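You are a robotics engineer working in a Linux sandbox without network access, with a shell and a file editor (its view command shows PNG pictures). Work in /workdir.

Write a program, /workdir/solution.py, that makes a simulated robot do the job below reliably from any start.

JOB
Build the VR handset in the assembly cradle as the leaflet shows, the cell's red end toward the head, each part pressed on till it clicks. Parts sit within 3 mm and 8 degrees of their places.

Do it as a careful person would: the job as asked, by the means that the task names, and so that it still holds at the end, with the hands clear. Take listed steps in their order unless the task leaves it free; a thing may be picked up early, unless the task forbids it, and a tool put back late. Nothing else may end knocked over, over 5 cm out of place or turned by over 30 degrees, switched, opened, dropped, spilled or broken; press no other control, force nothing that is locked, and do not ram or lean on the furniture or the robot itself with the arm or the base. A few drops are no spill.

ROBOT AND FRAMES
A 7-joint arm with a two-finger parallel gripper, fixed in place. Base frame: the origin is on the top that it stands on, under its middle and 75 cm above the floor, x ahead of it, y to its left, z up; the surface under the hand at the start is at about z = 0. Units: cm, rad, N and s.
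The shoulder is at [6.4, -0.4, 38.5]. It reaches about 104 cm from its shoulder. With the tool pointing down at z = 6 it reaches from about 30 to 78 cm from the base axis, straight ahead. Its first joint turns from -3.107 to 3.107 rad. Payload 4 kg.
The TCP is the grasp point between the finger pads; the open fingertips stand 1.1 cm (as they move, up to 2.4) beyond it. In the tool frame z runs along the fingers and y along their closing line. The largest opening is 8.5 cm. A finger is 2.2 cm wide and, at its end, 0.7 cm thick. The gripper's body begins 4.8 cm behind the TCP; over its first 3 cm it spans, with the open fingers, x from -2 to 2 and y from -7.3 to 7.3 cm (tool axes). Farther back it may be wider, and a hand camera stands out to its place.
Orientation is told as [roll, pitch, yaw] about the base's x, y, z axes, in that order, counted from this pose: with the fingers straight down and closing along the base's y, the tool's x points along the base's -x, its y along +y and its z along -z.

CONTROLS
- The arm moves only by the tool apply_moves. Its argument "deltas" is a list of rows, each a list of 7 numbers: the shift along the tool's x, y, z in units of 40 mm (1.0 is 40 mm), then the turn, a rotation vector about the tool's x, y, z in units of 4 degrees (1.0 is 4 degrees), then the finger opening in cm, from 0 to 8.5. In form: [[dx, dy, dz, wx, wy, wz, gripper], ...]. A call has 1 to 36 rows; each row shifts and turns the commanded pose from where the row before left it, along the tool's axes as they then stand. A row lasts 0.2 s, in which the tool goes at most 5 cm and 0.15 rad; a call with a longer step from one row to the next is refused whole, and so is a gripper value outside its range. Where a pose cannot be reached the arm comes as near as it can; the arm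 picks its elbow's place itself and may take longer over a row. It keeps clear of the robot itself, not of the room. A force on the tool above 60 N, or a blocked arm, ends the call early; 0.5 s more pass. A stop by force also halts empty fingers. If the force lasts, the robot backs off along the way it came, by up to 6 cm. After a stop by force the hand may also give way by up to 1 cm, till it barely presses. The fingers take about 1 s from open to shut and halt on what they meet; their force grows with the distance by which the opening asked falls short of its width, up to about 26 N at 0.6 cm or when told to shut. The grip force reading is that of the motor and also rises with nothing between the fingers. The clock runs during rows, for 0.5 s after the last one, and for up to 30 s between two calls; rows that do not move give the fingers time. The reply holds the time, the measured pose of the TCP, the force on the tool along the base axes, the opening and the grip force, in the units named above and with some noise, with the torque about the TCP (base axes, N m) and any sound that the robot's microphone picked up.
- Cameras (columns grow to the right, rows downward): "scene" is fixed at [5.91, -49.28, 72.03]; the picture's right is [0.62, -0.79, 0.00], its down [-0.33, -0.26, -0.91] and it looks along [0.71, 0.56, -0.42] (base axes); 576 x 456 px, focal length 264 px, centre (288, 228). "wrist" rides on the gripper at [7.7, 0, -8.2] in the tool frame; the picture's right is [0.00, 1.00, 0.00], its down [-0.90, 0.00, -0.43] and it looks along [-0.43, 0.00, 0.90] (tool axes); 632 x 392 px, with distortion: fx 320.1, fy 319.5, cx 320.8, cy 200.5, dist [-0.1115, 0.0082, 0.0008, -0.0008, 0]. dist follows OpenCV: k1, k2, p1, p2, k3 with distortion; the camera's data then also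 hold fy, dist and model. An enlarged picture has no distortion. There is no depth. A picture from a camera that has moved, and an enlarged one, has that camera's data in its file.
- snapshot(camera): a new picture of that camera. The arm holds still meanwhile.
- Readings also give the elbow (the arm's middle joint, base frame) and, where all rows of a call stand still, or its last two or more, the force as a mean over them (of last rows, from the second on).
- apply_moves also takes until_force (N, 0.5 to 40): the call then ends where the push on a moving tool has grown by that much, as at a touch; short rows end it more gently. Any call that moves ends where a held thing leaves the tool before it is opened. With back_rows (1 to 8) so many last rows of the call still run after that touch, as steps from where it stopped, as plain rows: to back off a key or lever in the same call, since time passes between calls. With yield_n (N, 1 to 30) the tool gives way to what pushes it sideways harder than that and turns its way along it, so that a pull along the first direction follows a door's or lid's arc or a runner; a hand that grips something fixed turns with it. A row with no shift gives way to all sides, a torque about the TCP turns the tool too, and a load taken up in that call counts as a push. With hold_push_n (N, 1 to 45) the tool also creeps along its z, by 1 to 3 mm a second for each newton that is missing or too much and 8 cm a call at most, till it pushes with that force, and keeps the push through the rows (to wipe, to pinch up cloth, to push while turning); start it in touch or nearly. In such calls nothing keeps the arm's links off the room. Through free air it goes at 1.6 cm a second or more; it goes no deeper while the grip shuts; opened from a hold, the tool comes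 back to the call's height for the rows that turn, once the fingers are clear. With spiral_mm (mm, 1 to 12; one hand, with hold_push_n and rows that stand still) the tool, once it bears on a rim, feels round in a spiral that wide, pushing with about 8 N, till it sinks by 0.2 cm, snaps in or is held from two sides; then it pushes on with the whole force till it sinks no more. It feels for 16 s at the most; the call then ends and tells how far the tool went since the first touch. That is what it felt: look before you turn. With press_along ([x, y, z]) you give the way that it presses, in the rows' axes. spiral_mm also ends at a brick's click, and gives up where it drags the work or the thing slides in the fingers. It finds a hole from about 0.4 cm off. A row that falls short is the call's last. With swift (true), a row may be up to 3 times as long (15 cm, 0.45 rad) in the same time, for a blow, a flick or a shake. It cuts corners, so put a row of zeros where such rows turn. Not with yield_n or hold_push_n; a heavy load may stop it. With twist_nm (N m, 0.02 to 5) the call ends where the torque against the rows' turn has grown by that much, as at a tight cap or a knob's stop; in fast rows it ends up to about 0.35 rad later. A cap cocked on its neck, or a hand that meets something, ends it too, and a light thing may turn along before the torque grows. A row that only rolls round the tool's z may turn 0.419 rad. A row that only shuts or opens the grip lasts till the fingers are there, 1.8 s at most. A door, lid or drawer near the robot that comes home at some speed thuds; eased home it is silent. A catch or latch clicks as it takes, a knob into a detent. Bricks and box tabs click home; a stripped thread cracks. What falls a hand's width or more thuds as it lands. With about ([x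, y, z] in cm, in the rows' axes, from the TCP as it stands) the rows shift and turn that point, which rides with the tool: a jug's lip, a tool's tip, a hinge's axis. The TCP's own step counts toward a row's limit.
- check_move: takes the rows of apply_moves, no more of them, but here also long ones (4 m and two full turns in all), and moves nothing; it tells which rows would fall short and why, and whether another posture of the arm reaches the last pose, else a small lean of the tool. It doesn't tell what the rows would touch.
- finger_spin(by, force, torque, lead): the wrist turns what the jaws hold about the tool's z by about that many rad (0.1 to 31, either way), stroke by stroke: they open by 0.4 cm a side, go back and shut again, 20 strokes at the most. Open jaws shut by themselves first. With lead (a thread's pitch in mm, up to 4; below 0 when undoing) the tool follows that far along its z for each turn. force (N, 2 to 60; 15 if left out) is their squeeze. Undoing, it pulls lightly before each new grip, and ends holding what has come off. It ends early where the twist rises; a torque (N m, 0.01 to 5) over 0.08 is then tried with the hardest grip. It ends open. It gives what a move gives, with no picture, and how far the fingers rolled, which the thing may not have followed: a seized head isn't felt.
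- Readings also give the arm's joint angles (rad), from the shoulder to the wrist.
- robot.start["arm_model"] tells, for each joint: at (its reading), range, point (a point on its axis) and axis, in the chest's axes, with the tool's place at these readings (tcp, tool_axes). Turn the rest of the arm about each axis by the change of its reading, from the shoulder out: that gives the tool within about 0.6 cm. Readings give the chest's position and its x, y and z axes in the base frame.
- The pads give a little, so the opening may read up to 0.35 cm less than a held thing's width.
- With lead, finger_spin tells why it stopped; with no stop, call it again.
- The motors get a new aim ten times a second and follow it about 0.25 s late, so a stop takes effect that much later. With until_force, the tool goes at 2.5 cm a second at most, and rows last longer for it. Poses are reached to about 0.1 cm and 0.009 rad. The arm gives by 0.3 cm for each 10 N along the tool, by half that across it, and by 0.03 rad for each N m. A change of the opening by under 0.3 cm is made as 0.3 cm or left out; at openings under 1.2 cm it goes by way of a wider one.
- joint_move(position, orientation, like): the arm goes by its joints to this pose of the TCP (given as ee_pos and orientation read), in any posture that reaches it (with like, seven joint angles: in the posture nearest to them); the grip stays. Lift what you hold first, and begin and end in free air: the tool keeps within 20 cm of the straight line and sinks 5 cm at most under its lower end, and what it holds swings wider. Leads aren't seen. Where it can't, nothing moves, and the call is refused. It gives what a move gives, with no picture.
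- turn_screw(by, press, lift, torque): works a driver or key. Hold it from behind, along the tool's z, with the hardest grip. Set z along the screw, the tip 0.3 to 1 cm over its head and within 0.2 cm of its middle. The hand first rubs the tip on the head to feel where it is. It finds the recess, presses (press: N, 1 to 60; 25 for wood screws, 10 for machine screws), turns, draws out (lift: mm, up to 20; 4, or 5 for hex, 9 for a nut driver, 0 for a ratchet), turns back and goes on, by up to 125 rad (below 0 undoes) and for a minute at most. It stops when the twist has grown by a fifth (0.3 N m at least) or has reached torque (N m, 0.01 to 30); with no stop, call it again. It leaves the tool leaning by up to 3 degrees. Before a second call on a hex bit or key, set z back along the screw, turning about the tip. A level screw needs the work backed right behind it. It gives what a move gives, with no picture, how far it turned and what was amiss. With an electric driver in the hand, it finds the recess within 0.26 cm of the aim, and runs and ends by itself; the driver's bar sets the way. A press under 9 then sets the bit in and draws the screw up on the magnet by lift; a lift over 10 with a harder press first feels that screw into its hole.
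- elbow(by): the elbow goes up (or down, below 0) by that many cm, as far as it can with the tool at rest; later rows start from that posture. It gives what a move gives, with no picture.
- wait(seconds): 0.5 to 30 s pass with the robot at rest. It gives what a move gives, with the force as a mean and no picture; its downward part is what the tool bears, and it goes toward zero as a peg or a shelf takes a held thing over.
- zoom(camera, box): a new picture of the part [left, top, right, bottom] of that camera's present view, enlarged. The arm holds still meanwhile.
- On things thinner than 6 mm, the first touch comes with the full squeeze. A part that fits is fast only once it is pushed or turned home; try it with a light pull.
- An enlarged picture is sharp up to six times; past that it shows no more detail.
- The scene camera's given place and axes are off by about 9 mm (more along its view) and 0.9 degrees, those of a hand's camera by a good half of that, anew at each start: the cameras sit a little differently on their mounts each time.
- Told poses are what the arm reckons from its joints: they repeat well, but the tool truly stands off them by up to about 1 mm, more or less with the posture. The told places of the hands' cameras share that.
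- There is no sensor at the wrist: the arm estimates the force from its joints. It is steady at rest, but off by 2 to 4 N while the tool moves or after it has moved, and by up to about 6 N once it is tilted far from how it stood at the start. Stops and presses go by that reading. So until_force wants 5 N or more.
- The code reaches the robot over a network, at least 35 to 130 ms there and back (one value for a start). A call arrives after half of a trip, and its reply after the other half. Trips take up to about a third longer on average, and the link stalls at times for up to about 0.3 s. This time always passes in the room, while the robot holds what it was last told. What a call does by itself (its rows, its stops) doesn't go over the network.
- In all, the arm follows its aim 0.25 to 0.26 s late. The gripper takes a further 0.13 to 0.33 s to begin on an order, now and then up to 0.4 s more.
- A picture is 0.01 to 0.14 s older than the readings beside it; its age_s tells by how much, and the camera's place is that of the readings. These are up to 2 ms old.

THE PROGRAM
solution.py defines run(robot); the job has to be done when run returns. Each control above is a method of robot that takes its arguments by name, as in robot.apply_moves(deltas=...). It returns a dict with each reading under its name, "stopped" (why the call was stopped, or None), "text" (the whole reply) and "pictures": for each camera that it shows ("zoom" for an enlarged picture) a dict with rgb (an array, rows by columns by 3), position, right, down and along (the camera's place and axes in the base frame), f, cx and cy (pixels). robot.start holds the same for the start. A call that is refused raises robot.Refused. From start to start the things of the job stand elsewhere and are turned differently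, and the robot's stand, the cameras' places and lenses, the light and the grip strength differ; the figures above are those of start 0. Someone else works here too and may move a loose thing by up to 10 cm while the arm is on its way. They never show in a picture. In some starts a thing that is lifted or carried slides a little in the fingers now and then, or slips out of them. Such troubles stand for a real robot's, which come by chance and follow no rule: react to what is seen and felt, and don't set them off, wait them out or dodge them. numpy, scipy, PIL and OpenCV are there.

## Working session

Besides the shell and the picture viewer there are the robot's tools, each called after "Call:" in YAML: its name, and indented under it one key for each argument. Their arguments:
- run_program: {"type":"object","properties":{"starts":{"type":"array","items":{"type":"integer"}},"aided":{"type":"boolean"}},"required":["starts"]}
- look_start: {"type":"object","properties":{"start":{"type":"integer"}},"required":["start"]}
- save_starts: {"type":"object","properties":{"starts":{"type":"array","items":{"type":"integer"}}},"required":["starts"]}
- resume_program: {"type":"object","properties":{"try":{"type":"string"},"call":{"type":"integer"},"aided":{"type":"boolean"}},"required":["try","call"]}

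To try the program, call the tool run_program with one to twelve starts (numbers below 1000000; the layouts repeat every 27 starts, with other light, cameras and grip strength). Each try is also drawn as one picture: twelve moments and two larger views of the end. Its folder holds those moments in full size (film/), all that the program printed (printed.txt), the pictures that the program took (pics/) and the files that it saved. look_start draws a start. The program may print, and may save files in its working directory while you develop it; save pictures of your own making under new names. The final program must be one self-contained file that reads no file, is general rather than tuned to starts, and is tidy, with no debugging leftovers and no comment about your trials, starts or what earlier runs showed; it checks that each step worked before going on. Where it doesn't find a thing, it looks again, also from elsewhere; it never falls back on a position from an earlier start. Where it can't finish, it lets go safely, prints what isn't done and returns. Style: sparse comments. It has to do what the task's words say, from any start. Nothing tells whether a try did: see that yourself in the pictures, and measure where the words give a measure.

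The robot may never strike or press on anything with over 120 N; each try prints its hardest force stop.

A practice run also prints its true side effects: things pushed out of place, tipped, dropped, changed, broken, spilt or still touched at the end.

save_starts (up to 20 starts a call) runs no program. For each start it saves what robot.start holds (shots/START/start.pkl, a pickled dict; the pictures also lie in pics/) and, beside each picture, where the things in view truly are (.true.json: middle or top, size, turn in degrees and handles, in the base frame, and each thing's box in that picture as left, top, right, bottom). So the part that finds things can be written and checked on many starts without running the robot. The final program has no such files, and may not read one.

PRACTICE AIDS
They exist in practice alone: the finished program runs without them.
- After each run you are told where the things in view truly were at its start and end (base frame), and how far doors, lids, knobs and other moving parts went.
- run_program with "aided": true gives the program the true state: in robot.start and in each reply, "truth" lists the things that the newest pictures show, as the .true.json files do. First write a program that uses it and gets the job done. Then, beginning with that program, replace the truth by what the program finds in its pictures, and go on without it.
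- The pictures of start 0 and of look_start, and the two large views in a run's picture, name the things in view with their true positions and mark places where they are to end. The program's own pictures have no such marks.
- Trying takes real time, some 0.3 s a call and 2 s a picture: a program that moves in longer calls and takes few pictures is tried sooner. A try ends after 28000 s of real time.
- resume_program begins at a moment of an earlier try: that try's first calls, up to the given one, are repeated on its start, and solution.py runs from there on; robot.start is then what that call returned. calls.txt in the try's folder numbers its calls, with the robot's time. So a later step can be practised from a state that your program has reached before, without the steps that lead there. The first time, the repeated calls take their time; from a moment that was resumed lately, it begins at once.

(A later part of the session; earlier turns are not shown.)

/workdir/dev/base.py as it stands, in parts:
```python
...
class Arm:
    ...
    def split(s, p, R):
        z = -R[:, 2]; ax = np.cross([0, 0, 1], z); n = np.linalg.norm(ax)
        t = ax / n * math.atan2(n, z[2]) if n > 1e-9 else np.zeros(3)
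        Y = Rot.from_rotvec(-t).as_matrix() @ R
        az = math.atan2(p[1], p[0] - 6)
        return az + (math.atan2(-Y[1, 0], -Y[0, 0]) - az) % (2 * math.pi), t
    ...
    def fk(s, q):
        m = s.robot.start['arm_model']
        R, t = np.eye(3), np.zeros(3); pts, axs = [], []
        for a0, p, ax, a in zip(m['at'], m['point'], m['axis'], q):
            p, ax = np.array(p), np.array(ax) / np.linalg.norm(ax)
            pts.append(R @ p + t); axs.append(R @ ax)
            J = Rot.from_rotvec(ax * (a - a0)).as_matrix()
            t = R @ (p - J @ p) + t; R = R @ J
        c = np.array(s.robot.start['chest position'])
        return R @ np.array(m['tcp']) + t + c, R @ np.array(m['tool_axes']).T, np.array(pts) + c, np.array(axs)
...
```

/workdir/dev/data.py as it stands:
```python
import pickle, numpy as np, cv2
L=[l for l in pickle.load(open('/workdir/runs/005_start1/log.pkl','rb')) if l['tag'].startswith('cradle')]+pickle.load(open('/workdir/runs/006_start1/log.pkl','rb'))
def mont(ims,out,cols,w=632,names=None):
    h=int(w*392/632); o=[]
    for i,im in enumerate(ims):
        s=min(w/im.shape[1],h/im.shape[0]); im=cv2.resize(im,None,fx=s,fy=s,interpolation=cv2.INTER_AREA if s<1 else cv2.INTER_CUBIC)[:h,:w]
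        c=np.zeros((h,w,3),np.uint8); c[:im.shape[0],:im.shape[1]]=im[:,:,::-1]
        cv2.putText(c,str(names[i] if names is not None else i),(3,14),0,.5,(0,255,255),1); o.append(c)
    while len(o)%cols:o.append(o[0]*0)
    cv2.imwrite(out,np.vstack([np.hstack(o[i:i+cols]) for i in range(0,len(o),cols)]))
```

View /workdir/view/a.png

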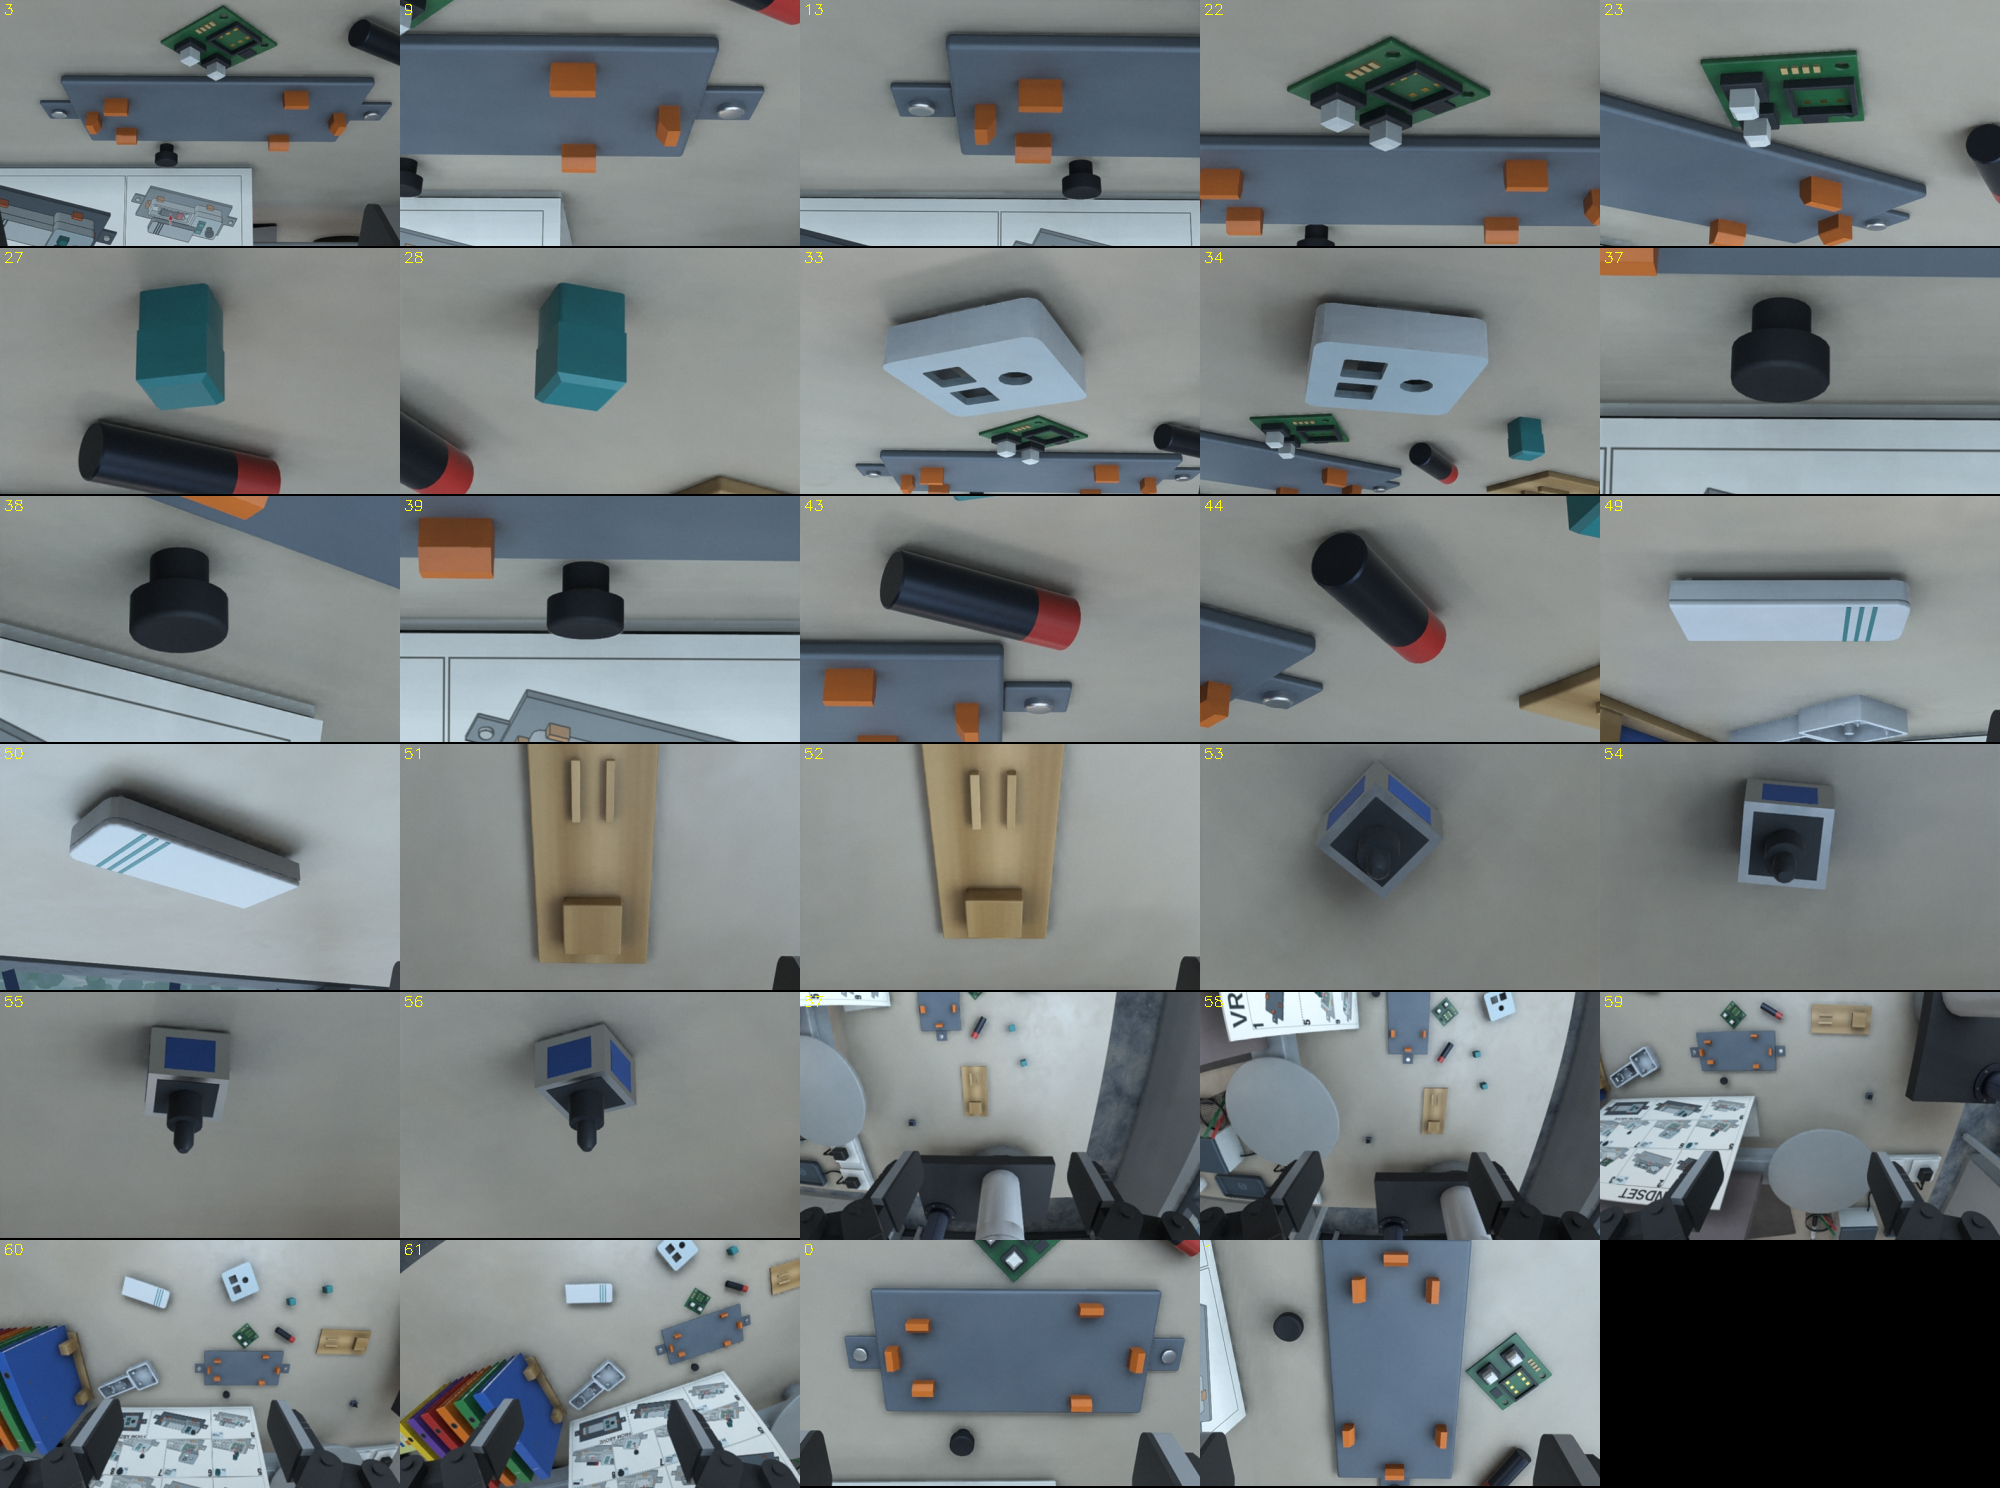

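```bash
mkdir -p /workdir/src; cd /workdir; cat > src/a_geom.py <<'EOF'
"""Builds the VR handset in its cradle, guided by edge models fitted to hand camera pictures."""
import math
from math import pi

import cv2
import numpy as np
from scipy.spatial import ConvexHull
from scipy.spatial.transform import Rotation


# ---------------------------------------------------------------- poses (4x4, cm)

def pose(at=(0, 0, 0), turn=(0, 0, 0)):
    T = np.eye(4)
    T[:3, :3] = cv2.Rodrigues(np.array(turn, float))[0]
    T[:3, 3] = at
    return T


def flat(x=0.0, y=0.0, z=0.0, yaw=0.0):
    return pose((x, y, z), (0, 0, yaw))


def inv(T):
    out = np.eye(4)
    out[:3, :3] = T[:3, :3].T
    out[:3, 3] = -T[:3, :3].T @ T[:3, 3]
    return out


def apply(T, points):
    return np.asarray(points, float) @ T[:3, :3].T + T[:3, 3]


def rotvec(T):
    return Rotation.from_matrix(T[:3, :3]).as_rotvec()


def twist(T):
    return np.r_[T[:3, 3], rotvec(T)]


def heading(T):
    return math.atan2(T[1, 0], T[0, 0])


def tilt(T):
    return math.acos(np.clip(T[2, 2], -1, 1))


def wrap(angle):
    return (angle + pi) % (2 * pi) - pi


def norm(v):
    return np.linalg.norm(v, axis=-1)


def unit(v):
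    return v / np.maximum(norm(v), 1e-9)[..., None]


# ---------------------------------------------------------------- shapes

def rect(x0, x1, y0, y1, z, radii=0.0):
    points = []
    corners = [(x1, y1, -1, -1), (x0, y1, 1, -1), (x0, y0, 1, 1), (x1, y0, -1, 1)]
    for k, ((x, y, sx, sy), r) in enumerate(zip(corners, np.broadcast_to(radii, 4))):
        for a in (k + np.linspace(0, 1, 4 if r else 1)) * pi / 2:
            points.append((x + r * (sx + math.cos(a)), y + r * (sy + math.sin(a)), z))
    return np.array(points)


def square(half, z, x=0.0, y=0.0, radius=0.0):
    return rect(x - half, x + half, y - half, y + half, z, radius)


def circle(r, z, x=0.0, y=0.0, n=24):
    a = np.arange(n) * 2 * pi / n
    return np.c_[x + r * np.cos(a), y + r * np.sin(a), np.full(n, float(z))]


def prism(ring, z):
    return np.vstack([ring, np.c_[ring[:, :2], np.full(len(ring), z)]])


def box(x0, x1, y0, y1, z0, z1):
    return prism(rect(x0, x1, y0, y1, z0), z1)


class Solid:
    """A convex piece of a thing. With edges=False it only hides and obstructs."""

    def __init__(self, colour, *rings, edges=True):
        self.colour = colour
        self.points = np.vstack(rings)
        self.hull = ConvexHull(self.points)
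        self.planes = np.unique(self.hull.equations.round(5), axis=0)
        self.edges = edges

    def creases(self):
        normals = self.hull.equations[:, :3]
        for f, (corners, others) in enumerate(zip(self.hull.simplices, self.hull.neighbors)):
            for k, g in enumerate(others):
                if f < g and normals[f] @ normals[g] < 0.9999:
                    a, b = self.points[np.delete(corners, k)]
                    yield a, b, normals[f], normals[g]


class Model:
    """Convex pieces and drawn loops, sampled into edge points and coloured skin points."""

    def __init__(self, solids, loops=(), step=0.2):
        self.solids = solids
        self.planes = np.vstack([s.planes for s in solids]).astype(np.float32)
        self.firsts = np.cumsum([0] + [len(s.planes) for s in solids[:-1]])
        corners = np.vstack([s.points for s in solids])
        self.corners = corners[ConvexHull(corners).vertices]
        self.centre = (corners.min(0) + corners.max(0)) / 2
        self.radius = norm(corners - self.centre).max()
        self._sample_edges(loops, step)
        self._sample_skin(step)

    def _sample_edges(self, loops, step):
        up = np.array([0.0, 0.0, 1.0])
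        segments = [c for s in self.solids if s.edges for c in s.creases()]
        segments += [(a, b, up, up) for loop in loops for a, b in zip(loop, np.roll(loop, -1, 0))]
        rows = []
        for a, b, left, right in segments:
            n = int(norm(b - a) / step + 0.7)
            rows += [np.r_[a + (b - a) * (k + 0.5) / n, unit(b - a), left, right] for k in range(n)]
        self.points, self.tangents, self.left, self.right = np.split(np.reshape(rows, (-1, 12)), 4, axis=1)
        self.sharp = (self.left * self.right).sum(1) < 0.84

    def _sample_skin(self, step):
        rng = np.random.default_rng(0)
        points, colours = [], []
        for s in self.solids:
            tri = s.points[s.hull.simplices]
            area = norm(np.cross(tri[:, 1] - tri[:, 0], tri[:, 2] - tri[:, 0])) / 2
            n = int(area.sum() / (1.6 * step) ** 2) + 1
            faces = np.searchsorted(np.cumsum(area), (np.arange(n) + 0.5) / n * area.sum())
            points.append((tri[faces] * rng.dirichlet([1, 1, 1], n)[:, :, None]).sum(1))
            colours += [s.colour] * n
        self.skin, self.colours = np.vstack(points), np.array(colours)

    def distance(self, points):
        """A lower bound of each point's distance from the model; negative inside."""
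        d = np.float32(points) @ self.planes[:, :3].T + self.planes[:, 3]
        return np.maximum.reduceat(d, self.firsts, axis=1).min(1)

    def hides(self, eye, points, grow=-0.004):
        """Which of the points lie behind the model as seen from the eye (model frame)."""
        start = self.planes[:, :3] @ np.float32(eye) + self.planes[:, 3] - np.float32(grow)
        rate = np.float32(points - eye) @ self.planes[:, :3].T
        rate[rate == 0] = 1e-9
        t = -start / rate
        enter = np.maximum.reduceat(np.where(rate < 0, t, 0), self.firsts, axis=1)
        leave = np.minimum.reduceat(np.where(rate > 0, t, 1), self.firsts, axis=1)
        return (np.maximum(enter, 0) < np.minimum(leave, 1)).any(1)

    def outline(self, eye):
        """Indices of the edge points that show from the eye."""
        sight = self.points - eye
        rim = (self.left * sight).sum(1) * (self.right * sight).sum(1) < 0
        ids = np.flatnonzero(self.sharp | rim)
        return ids[~self.hides(eye, self.points[ids])]
EOF
cat > dev/ortho.py <<'EOF'
import sys; sys.path.insert(0,'/workdir/src')
from a_geom import *
from data import *
def campose(p):
    T=np.eye(4); R=np.c_[p['right'],p['down'],p['along']]; u,_,v=np.linalg.svd(R); T[:3,:3]=u@v; T[:3,3]=p['position']; return T
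def proj(p,C,P):
    q=apply(inv(C),P); return q[:,:2]/q[:,2:]*p['f']+[p['cx'],p['cy']]
def ortho(p,C,T,x0,x1,y0,y1,z,s,grid=1.0):
    X,Y=np.meshgrid(np.arange(x0,x1,1/s),np.arange(y1,y0,-1/s))
    uv=proj(p,C,apply(T,np.c_[X.ravel(),Y.ravel(),np.full(X.size,z)])).astype(np.float32).reshape(*X.shape,2)
    im=cv2.remap(p['rgb'],uv[...,0],uv[...,1],cv2.INTER_CUBIC); o=im.copy()
    for x in np.arange(math.ceil(x0/grid)*grid,x1,grid):
        u=int(round((x-x0)*s)); cv2.line(o,(u,0),(u,9999),(255,255,0),1); cv2.putText(im,f'{x:g}',(u+2,12),0,.4,(255,255,0),1); cv2.putText(o,f'{x:g}',(u+2,12),0,.4,(255,255,0),1)
    for y in np.arange(math.ceil(y0/grid)*grid,y1,grid):
        v=int(round((y1-y)*s)); cv2.line(o,(0,v),(9999,v),(255,255,0),1); cv2.putText(im,f'{y:g}',(0,v-2),0,.4,(255,255,0),1); cv2.putText(o,f'{y:g}',(0,v-2),0,.4,(255,255,0),1)
    return cv2.addWeighted(im,.7,o,.3,0)
EOF
cd dev; cat > cal0.py <<'EOF'
from ortho import *
from scipy.optimize import least_squares
# rough mount from the cap's and key's blob centres
obs=[]
for i,l in enumerate(L):
    im=l['pic']['rgb'].astype(float)
    if l['tag']=='key': m=(im[...,1]>1.4*im[...,0]); P=[41.5,-2.3,0.95]
    elif l['tag']=='cap' and l['R'][2,2]<-.99: m=im.max(2)<65; P=[53.8,20.3,1.1]
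    else: continue
    n,lab,st,c=cv2.connectedComponentsWithStats(m.astype(np.uint8)); k=1+st[1:,4].argmax()
    obs.append((l['pic'],P,c[k]))
for i,l in enumerate(L):
    if l['tag']=='plate' and l['R'][2,2]<-.9: pass
def res(x): return np.r_[np.concatenate([proj(p,campose(p)@pose(x[:3],x[3:]),np.array([P]))[0]-c for p,P,c in obs])/5,x[:3]/.5,x[3:]/.008]
r=least_squares(res,np.zeros(6)); print(r.x.round(4),r.fun.round(1))
E=pose(r.x[:3],r.x[3:]); np.save('E.npy',E)
def O(i,T,*a,**k): return ortho(L[i]['pic'],campose(L[i]['pic'])@E,T,*a,**k)
a=O(0,flat(51.5,13.5,0,0),-13,13,-5.5,5.5,0.6,60)
b=O(14,flat(78.1,16.9,0,math.radians(23)),-8.66,8.66,-3.5,3.5,2.0,90)
c=np.hstack([O(21,flat(50.2,5.6,0,math.radians(43)),-2.6,2.6,-2.6,2.6,0.16,100,.5),cv2.resize(O(32,flat(52.4,-5.8,0,math.radians(24)),-3.25,3.25,-3.25,3.25,1.8,80,.5),(520,520)),O(54,flat(18.1,24,0,math.radians(175)),-1.3,1.3,-1.3,1.3,1.2,200,.5)])
d=O(48,flat(71,-3.8,0,math.radians(160)),-5.2,5.2,-2.2,2.2,1.5,80)
W=max(x.shape[1] for x in (a,b,c,d))
cv2.imwrite('../view/a.png',np.vstack([np.pad(x,((0,0),(0,W-x.shape[1]),(0,0))) for x in (a,b,c,d)])[:,:,::-1])
EOF
python3 cal0.py
```

```text
[ 5.058e-01  2.845e-01 -1.036e-01 -3.700e-03 -2.800e-03 -1.000e-04] [-0.9 -0.6  0.5 -1.4  2.3 -0.6 -1.   0.8 -0.3 -0.  -0.4  0.9 -0.3  1.
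  1.   0.6 -0.2 -0.5 -0.4 -0. ]
```

View /workdir/view/a.png

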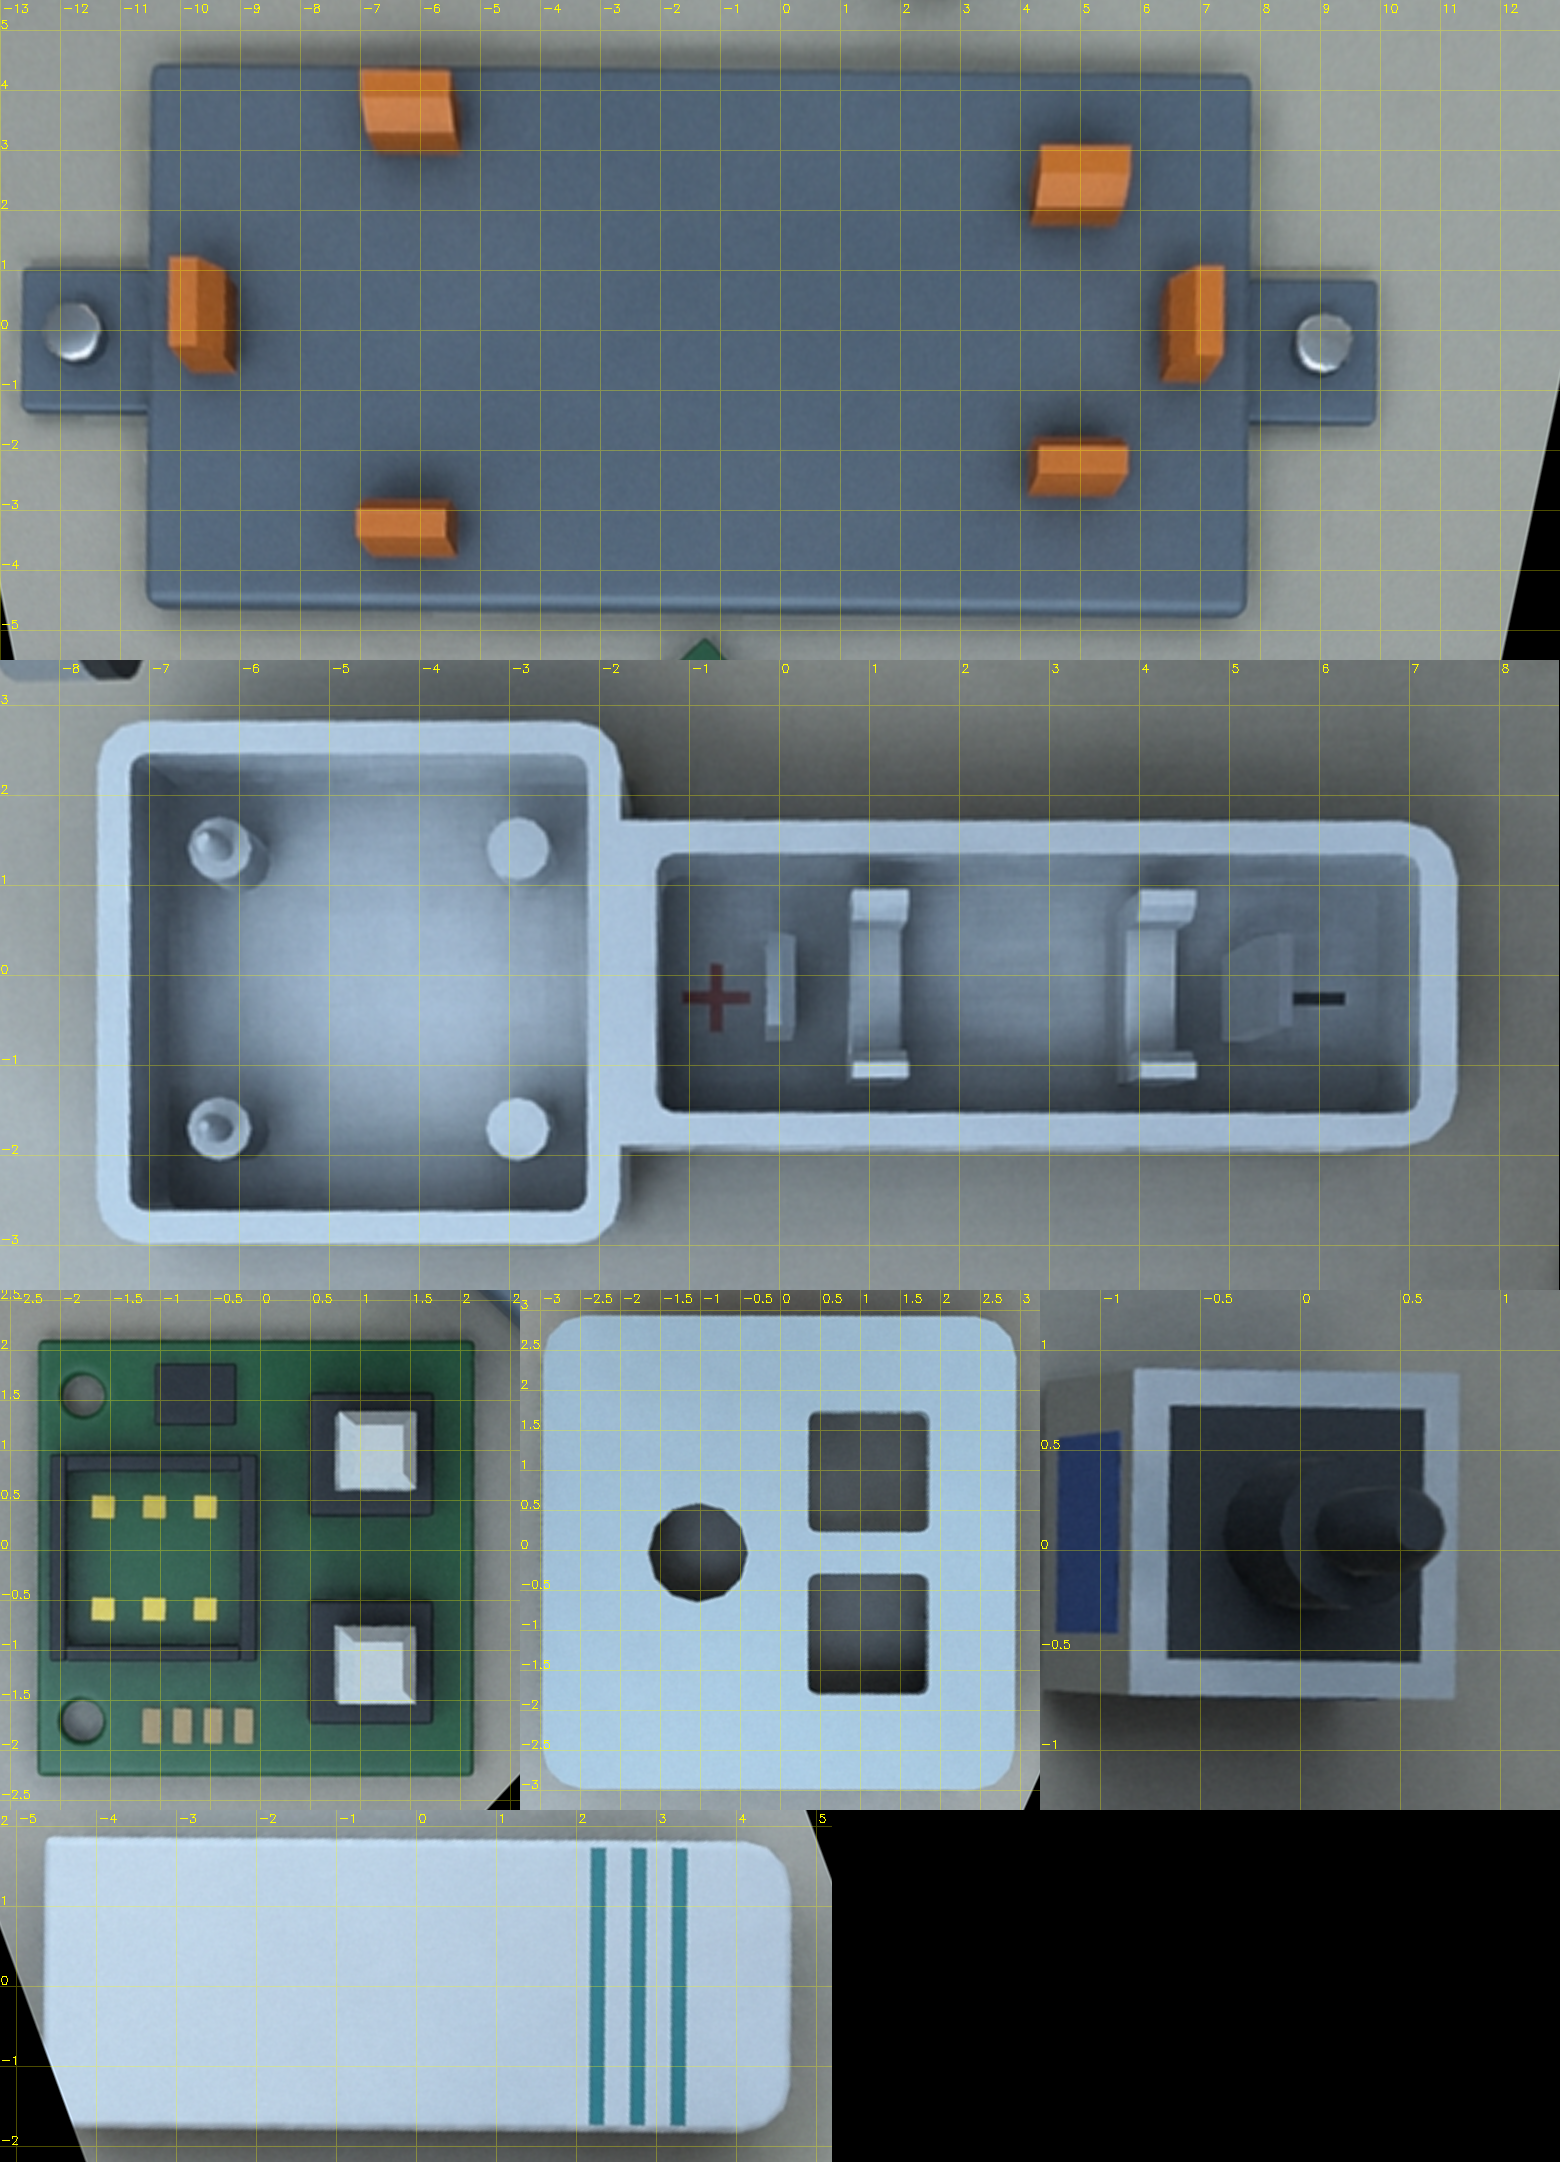

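```bash
cd /workdir; cat > src/c_view.py <<'EOF'


# ---------------------------------------------------------------- pictures

def sample(image, uv):
    uv = np.float32(uv)
    return cv2.remap(image, uv[..., 0], uv[..., 1], cv2.INTER_LINEAR, borderMode=cv2.BORDER_REPLICATE)


class View:
    """An undistorted picture of the hand camera, with the tool's pose when it was taken."""

    def __init__(self, picture, tool, mount):
        self.rgb = np.float32(picture["rgb"])
        self.size = np.array(self.rgb.shape[1::-1])
        self.f = picture["f"]
        self.middle = np.array([picture["cx"], picture["cy"]]) - 0.5
        self.tool = tool
        self.camera = tool @ mount
        self.smooth = cv2.GaussianBlur(self.rgb, (0, 0), 0.8)
        self.blockers = []

    @property
    def eye(self):
        return self.camera[:3, 3]

    def pixels(self, in_camera):
        return in_camera[..., :2] / np.maximum(in_camera[..., 2:], 0.1) * self.f + self.middle

    def project(self, points):
        return self.pixels(apply(inv(self.camera), points))

    def onto(self, uv, z):
        """Where the sight lines through these pixels meet the height z."""
        xy = (np.asarray(uv, float) - self.middle) / self.f
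        rays = xy @ self.camera[:3, :2].T + self.camera[:3, 2]
        return self.eye + rays * ((z - self.eye[2]) / np.minimum(rays[..., 2:], -1e-3))

    def inside(self, uv, margin=2):
        return ((uv > margin) & (uv < self.size - 1 - margin)).all(-1)

    def blocked(self, points, others=()):
        hidden = np.zeros(len(points), bool)
        for model, T, grow in [*self.blockers, *others]:
            back = inv(T)
            hidden |= model.hides(apply(back, self.eye), apply(back, points), grow)
        return hidden

    def expected(self, model, T, others=(), most=700):
        """The visible edge points of a model: in its own frame, in pixels, and their normals."""
        to_camera = inv(self.camera) @ T
        ids = model.outline(inv(to_camera)[:3, 3])
        ids = ids[self.inside(self.pixels(apply(to_camera, model.points[ids])))]
        ids = ids[~self.blocked(apply(T, model.points[ids]), others)]
        if len(ids) > most:
            ids = ids[np.linspace(0, len(ids) - 1, most).astype(int)]
        points = model.points[ids]
        placed = apply(to_camera, points)
        uv = self.pixels(placed)
        along = self.pixels(apply(to_camera, points + 0.01 * model.tangents[ids])) - uv
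        keep = norm(along) * placed[:, 2] / self.f > 0.0025
        return points[keep], uv[keep], unit(along[keep])[:, ::-1] * (1, -1)

    def edges_near(self, uv, normals, reach):
        """For each point, the offset along its normal to the likeliest edge, and that edge's strength."""
        half = int(reach) + 3
        offsets = np.arange(-half, half + 1.0)
        line = uv[:, None] + offsets[:, None] * normals[:, None]
        side = (normals[:, ::-1] * (1, -1))[:, None]
        profile = sum(sample(self.smooth, line + k * side) for k in (-2, 0, 2)) / 3
        slope = norm(profile[:, 2:] - profile[:, :-2])
        before, here, after = slope[:, :-2], slope[:, 1:-1], slope[:, 2:]
        ratio = here / (4 + 0.06 * profile[:, 2:-2].mean(2))
        strength = ratio ** 2 / (1 + ratio ** 2) * ((here >= before) & (here > after))
        best = (strength * ratio ** 0.25 * np.exp(-(offsets[2:-2] / reach) ** 2)).argmax(1)
        at = np.arange(len(uv)), best
        bend = np.maximum(2 * here[at] - before[at] - after[at], 1e-6)
        return offsets[2:-2][best] + np.clip((after[at] - before[at]) / (2 * bend), -0.5, 0.5), strength[at]
EOF
cd dev; cat > pm.py <<'EOF'
import sys; sys.path.insert(0,'/workdir/src')
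exec(open('/workdir/src/a_geom.py').read()); exec(open('/workdir/src/c_view.py').read())
class NS(dict):
    __getattr__=dict.__getitem__
def S(c,*r,edges=True): return (c,np.vstack(r),edges)
def cradle(p):
    so=[S('slate',rect(-p.hx,p.hx,-p.hy,p.hy,0.15,.2),rect(-p.hx,p.hx,-p.hy,p.hy,p.h-.2,.2),rect(-p.hx+.03,p.hx-.03,-p.hy+.03,p.hy-.03,p.h-.1,.2),rect(-p.hx+.1,p.hx-.1,-p.hy+.1,p.hy-.1,p.h-.03,.2),rect(-p.hx+.2,p.hx-.2,-p.hy+.2,p.hy-.2,p.h,.2)),S('slate',box(-p.tx,p.tx,-p.ty,p.ty,0,p.th))]
    for x,y,a in [(-p.ex,0,pi),(p.ex,0,0),(p.x1,p.y1,pi/2),(p.x1,-p.y1,-pi/2),(p.x2,p.y2,pi/2),(p.x2,-p.y2,-pi/2)]:
        so.append(S('orange',apply(flat(x,y,0,a),np.vstack([box(0,p.sw,-p.sl,p.sl,p.h,p.sz1),rect(p.sc,p.sw,-p.sl,p.sl,p.sz2)]))))
    return so,[]
def shell(p):
    h=p.h
    so=[S('pale',prism(rect(-p.l,-p.l+2*p.w,-p.w,p.w,0,.6),.3),edges=False),S('pale',prism(rect(-2,p.l,-p.v,p.v,0,(.65,0,0,.65)),.3),edges=False)]
    for b in [(-7.5,-7.22,-2.6,2.6),(-2.08,-1.8,-2.6,2.6),(-7.3,-2,2.57,2.86),(-7.3,-2,-2.86,-2.57),(-2,-1.4,-1.7,1.7),(-2,7.3,1.47,1.76),(-2,7.3,-1.76,-1.47),(7.2,7.5,-1.5,1.5)]: so.append(S('pale',box(*b,0,1.95),edges=False))
    head=rect(-p.l,-p.l+2*p.w,-p.w,p.w,h,.6); tail=rect(-p.l+2*p.w,p.l,-p.v,p.v,h,(.65,0,0,.65))
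    lo=[np.vstack([head,tail[5:],tail[:5]]),square(p.wi,h,-p.l+p.w,0,.2),rect(p.t0,p.t1,-p.vi,p.vi,h,.2)]
    for s in(1,-1):
        so+=[S('pale',prism(circle(p.pr,.3,p.px0,s*p.py,12),p.pz)),S('pale',prism(circle(p.pr,.3,p.px1,s*p.py,12),p.pz))]
        for x in (p.c0,p.c1): lo.append(rect(x-p.cw,x+p.cw,*sorted([s*p.cy0,s*p.cy1]),p.cz))
    return so,lo
def board(p):
    so=[S('green',prism(square(p.w,0),p.t))]; lo=[]
    for s in(1,-1):
        so+=[S('black',prism(square(p.bw,p.t,p.kx,s*p.ky),p.bz)),S('pale',prism(square(p.sw,p.bz,p.kx,s*p.ky),p.sz1),square(p.sw2,p.sz2,p.kx,s*p.ky))]
        lo+=[circle(p.hr,p.t,p.hx,s*p.hy,12)]+[square(p.gw,p.t,p.mx+d*p.gx,s*p.gy) for d in(-1,0,1)]
    for k in range(4):
        so.append(S('black',apply(flat(p.mx,0,0,k*pi/2),np.vstack([box(p.fi,p.fo,-p.fo,p.fo,p.t,p.fz)])),edges=False))
    lo+=[square(p.fo,p.t,p.mx),square(p.fo,p.fz,p.mx),square(p.fi,p.fz,p.mx),square(p.fi,p.t,p.mx)]
    so.append(S('black',box(p.cx0,p.cx1,p.cy0,p.cy1,p.t,p.cz)))
    lo+=[rect(p.ax+k*p.ad-.08,p.ax+k*p.ad+.08,p.ay0,p.ay1,p.az) for k in range(4)]
    return so,lo
def key(p):
    return [S('teal',prism(square(p.w0,0,radius=.1),p.z0)),S('teal',prism(square(p.w,p.z0),p.z1),square(p.w2,p.z2))],[]
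def plate(p):
    return [S('pale',prism(square(p.w,p.z0,radius=p.r),p.z))],[circle(p.hr,p.z,p.hx,0,12)]+[square(p.kw,p.z,p.kx,s*p.ky,.08) for s in(1,-1)]
def cap(p):
    return [S('black',prism(circle(p.r0,0),p.z0)),S('black',circle(p.r-.08,p.z0),prism(circle(p.r,p.z0+.1),p.z-.2),circle(p.r-.06,p.z-.06),circle(p.r-.2,p.z))],[]
def cell(p):
    X=pose((0,0,0.7),(0,pi/2,0))
    return [S('red',apply(X,prism(circle(p.r,p.x0),p.x1))),S('black',apply(X,prism(circle(p.r,p.x1),2.5)))],[]
def cover(p):
    return [S('pale',prism(rect(-p.l,p.l,-p.w,p.w,p.z0,(p.r,0,0,p.r)),p.z))],[rect(p.sx+k*p.sd-p.sw,p.sx+k*p.sd+p.sw,-p.sy,p.sy,p.sz) for k in(-1,0,1)]
def module(p):
    so=[S('metal',prism(square(p.w,0),p.z)),S('black',prism(circle(p.r0,p.z,n=12),p.z1)),S('black',prism(circle(p.r1,p.z1,n=12),p.z2),circle(p.r2,p.z3,n=12))]
    return so,[square(p.wi,p.z+.01)]+[apply(flat(yaw=k*pi/2),[(p.w+.01,y,z) for y,z in[(-p.bw,p.b0),(p.bw,p.b0),(p.bw,p.b1),(-p.bw,p.b1)]]) for k in range(4)]
PM=dict(
cradle=(cradle,dict(hx=9.15,hy=4.5,h=.6,tx=11.35,ty=1.2,th=.3,ex=7.62,x1=-4.65,y1=2.97,x2=6.35,y2=1.87,sw=.7,sl=.7,sz1=1.1,sz2=1.6,sc=.3)),
shell=(shell,dict(h=2.0,l=7.55,w=2.9,v=1.8,wi=2.54,t0=-1.35,t1=7.15,vi=1.42,pr=.35,px0=-6.37,px1=-2.93,py=1.62,pz=1.4,c0=1.15,c1=4.35,cw=.3,cy0=.85,cy1=1.02,cz=2.05)),
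board=(board,dict(w=2.15,t=.16,bw=.6,kx=1.13,ky=1.02,bz=.55,sw=.38,sz1=1.05,sw2=.3,sz2=1.33,hr=.21,hx=-1.72,hy=1.62,gw=.11,mx=-1.0,gx=.5,gy=.5,fi=.85,fo=1.02,fz=.5,cx0=-1,cx1=-.2,cy0=1.33,cy1=1.93,cz=.26,ax=-1.03,ad=.3,ay0=-1.85,ay1=-1.52,az=.22)),
key=(key,dict(w0=.62,z0=.8,w=.65,z1=1.7,w2=.55,z2=1.9)),
plate=(plate,dict(w=2.9,z0=.35,r=.6,z=1.8,hr=.6,hx=-1.0,kw=.74,kx=1.1,ky=1.01)),
cap=(cap,dict(r0=.5,z0=.7,r=.9,z=1.5)),
cell=(cell,dict(r=.7,x0=-2.35,x1=-1.2)),
cover=(cover,dict(l=4.62,w=1.8,z0=.5,r=.65,z=1.5,sx=2.75,sd=.5,sw=.09,sy=1.7,sz=1.52)),
module=(module,dict(w=.8,z=1.15,r0=.36,z1=1.65,r1=.22,z2=2.2,r2=.12,z3=2.45,wi=.63,bw=.5,b0=.25,b1=.95)),
)
def build(n,p,step=.1):
    so,lo=PM[n][0](NS(p)); return Model([Solid(c,v,edges=e) for c,v,e in so],lo,step)
def verts(n,p):
    so,lo=PM[n][0](NS(p)); return [v for c,v,e in so],lo
def basis(n,p,m,step=.1):
    # derivative of the edge samples by each parameter
    so,lo=verts(n,p); seg=[]; o=0
    for s in m.solids:
        if s.edges:
            N=s.hull.equations[:,:3]
            for f,(c,ot) in enumerate(zip(s.hull.simplices,s.hull.neighbors)):
                for k,g in enumerate(ot):
                    if f<g and N[f]@N[g]<.9999: seg.append(np.delete(c,k)+o)
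        o+=len(s.points)
    for l in lo:
        seg+=[(o+i,o+(i+1)%len(l)) for i in range(len(l))]; o+=len(l)
    V=np.vstack(so+lo); I=[]
    for a,b in seg:
        k=int(norm(V[b]-V[a])/step+.7); I+=[(a,b,(j+.5)/k) for j in range(k)]
    I=np.array(I); a,b,t=I[:,0].astype(int),I[:,1].astype(int),I[:,2:]
    assert np.allclose(V[a]*(1-t)+V[b]*t,m.points)
    out=[]
    for k in p:
        so,lo=verts(n,{**p,k:p[k]+1e-4}); D=(np.vstack(so+lo)-V)/1e-4; out.append(D[a]*(1-t)+D[b]*t)
    return np.array(out)
EOF
cat > fitm.py <<'EOF'
from pm import *
from data import *
from ortho import campose
from scipy.spatial import cKDTree
E=np.load('E.npy'); d=math.radians
P=dict(cradle=flat(50.15,13.35,0,-.01),shell=flat(78.1,16.85,0,d(23)),board=flat(50.2,5.55,0,d(43)),key=flat(41.5,-2.3,0,d(15)),plate=flat(52.4,-5.8,0,d(24)),cap=flat(53.8,20.3),cell=flat(41.5,5,0,d(-31)),cover=flat(71,-3.8,0,d(160)),module=flat(18.1,24,0,d(175)))
par={n:dict(PM[n][1]) for n in P}
V=[(l['tag'],View(l['pic'],campose(l['pic']),E)) for l in L if l['tag'] in P]
off=np.zeros((len(V),6)); fs=0
for it,reach in enumerate([.15,.12,.1,.08,.06,.06,.05,.05,.04,.04,.03,.03,.03]):
    M={n:build(n,par[n]) for n in P}; B={n:basis(n,par[n],M[n]) for n in P}
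    idx={}; k=7
    for n in P: idx[n]=k; k+=4+len(par[n])
    v0=k; k+=6*len(V)
    H=np.zeros((k,k)); g=np.zeros(k); rms={}
    for vi,(n,v) in enumerate(V):
        f0=L[[i for i,l in enumerate(L) if l['tag'] in P][vi]]['pic']['f']; v.f=f0*(1+fs)
        def cam(e,o): 
            C=v.tool@E@pose(e[:3],e[3:6]); C[:3,3]+=o[:3]; C[:3,:3]=pose(turn=o[3:])[:3,:3]@C[:3,:3]; return C
        v.camera=cam(np.zeros(6),off[vi])
        pts,uv,nr=v.expected(M[n],P[n],most=1500); s=v.f/norm(P[n][:3,3]-v.eye)
        dd,w=v.edges_near(uv,nr,max(2,reach*s)); tgt=uv+dd[:,None]*nr
        ids=cKDTree(M[n].points).query(pts)[1]
        def r(x):
            v.f=f0*(1+fs+x[6])
            return ((v.pixels(apply(inv(cam(x[:6],off[vi]+x[-6:]))@P[n]@flat(*x[7:11]),pts+np.tensordot(x[11:-6],B[n][:,ids],1)))-tgt)*nr).sum(1)
        m=17+len(par[n]); r0=r(np.zeros(m)); J=np.array([(r(e*1e-5)-r0)/1e-5 for e in np.eye(m)]).T; r(np.zeros(m))
        ww=w**2/(1+(r0/max(.7,reach*s/3))**2)**2/ (len(r0)/60)
        c=np.r_[0:7,idx[n]:idx[n]+4+len(par[n]),v0+6*vi:v0+6*vi+6]
        H[np.ix_(c,c)]+=J.T@(J*ww[:,None]); g[c]+=J.T@(ww*r0); rms.setdefault(n,[]).append(np.median(abs(r0[w>.5])))
    def prior(i,val,sg): H[i,i]+=1/sg**2; g[i]+=val/sg**2
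    prior(6,fs,.003)
    for n in P:
        prior(idx[n]+2,P[n][2,3],.05); prior(idx[n]+3,0,.3)
        for j,kk in enumerate(par[n]): prior(idx[n]+4+j,par[n][kk]-PM[n][1][kk],.001 if it<3 else .1)
    for vi in range(len(V)):
        for j in range(6): prior(v0+6*vi+j,off[vi,j],.025 if j<3 else .0007)
    x=-np.linalg.solve(H,g); E=E@pose(x[:3],x[3:6]); fs+=x[6]; off+=x[v0:].reshape(-1,6)
    for n in P:
        P[n]=P[n]@flat(*x[idx[n]:idx[n]+4])
        for j,kk in enumerate(par[n]): par[n][kk]+=x[idx[n]+4+j]
print(twist(E).round(4),fs,off.std(0).round(4))
for n in P: print(n,P[n][:3,3].round(3),round(math.degrees(heading(P[n])),1),np.mean(rms[n]).round(2),' '.join(f'{k}={v:.3f}' for k,v in par[n].items()))
ims=[]
for n,v in V:
    im=v.rgb.astype(np.uint8).copy()
    for u in v.expected(M[n],P[n],most=2500)[1]: cv2.circle(im,tuple((u*16).astype(int)),10,(255,0,255),-1,cv2.LINE_AA,4)
    ims.append(im)
sel=[6,9,15,17,18,22,27,33,37,43,50,54]
mont([ims[i] for i in sel],'../view/a.png',3,632,sel)
pickle.dump((E,P,par,off),open('fit.pkl','wb'))
EOF
time python3 fitm.py
```

```text
Traceback (most recent call last):
  File "/workdir/dev/fitm.py", line 22, in <module>
    dd,w=v.edges_near(uv,nr,max(2,reach*s)); tgt=uv+dd[:,None]*nr
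         ~~~~~~~~~~~~^^^^^^^^^^^^^^^^^^^^^^
  File "<string>", line 70, in edges_near
  File "<string>", line 70, in <genexpr>
  File "<string>", line 7, in sample
cv2.error: OpenCV(4.12.0) /io/opencv/modules/imgproc/src/imgwarp.cpp:1703: error: (-215:Assertion failed) !_map1.empty() in function 'remap'


real	0m0.846s
user	0m0.878s
sys	0m0.298s
```

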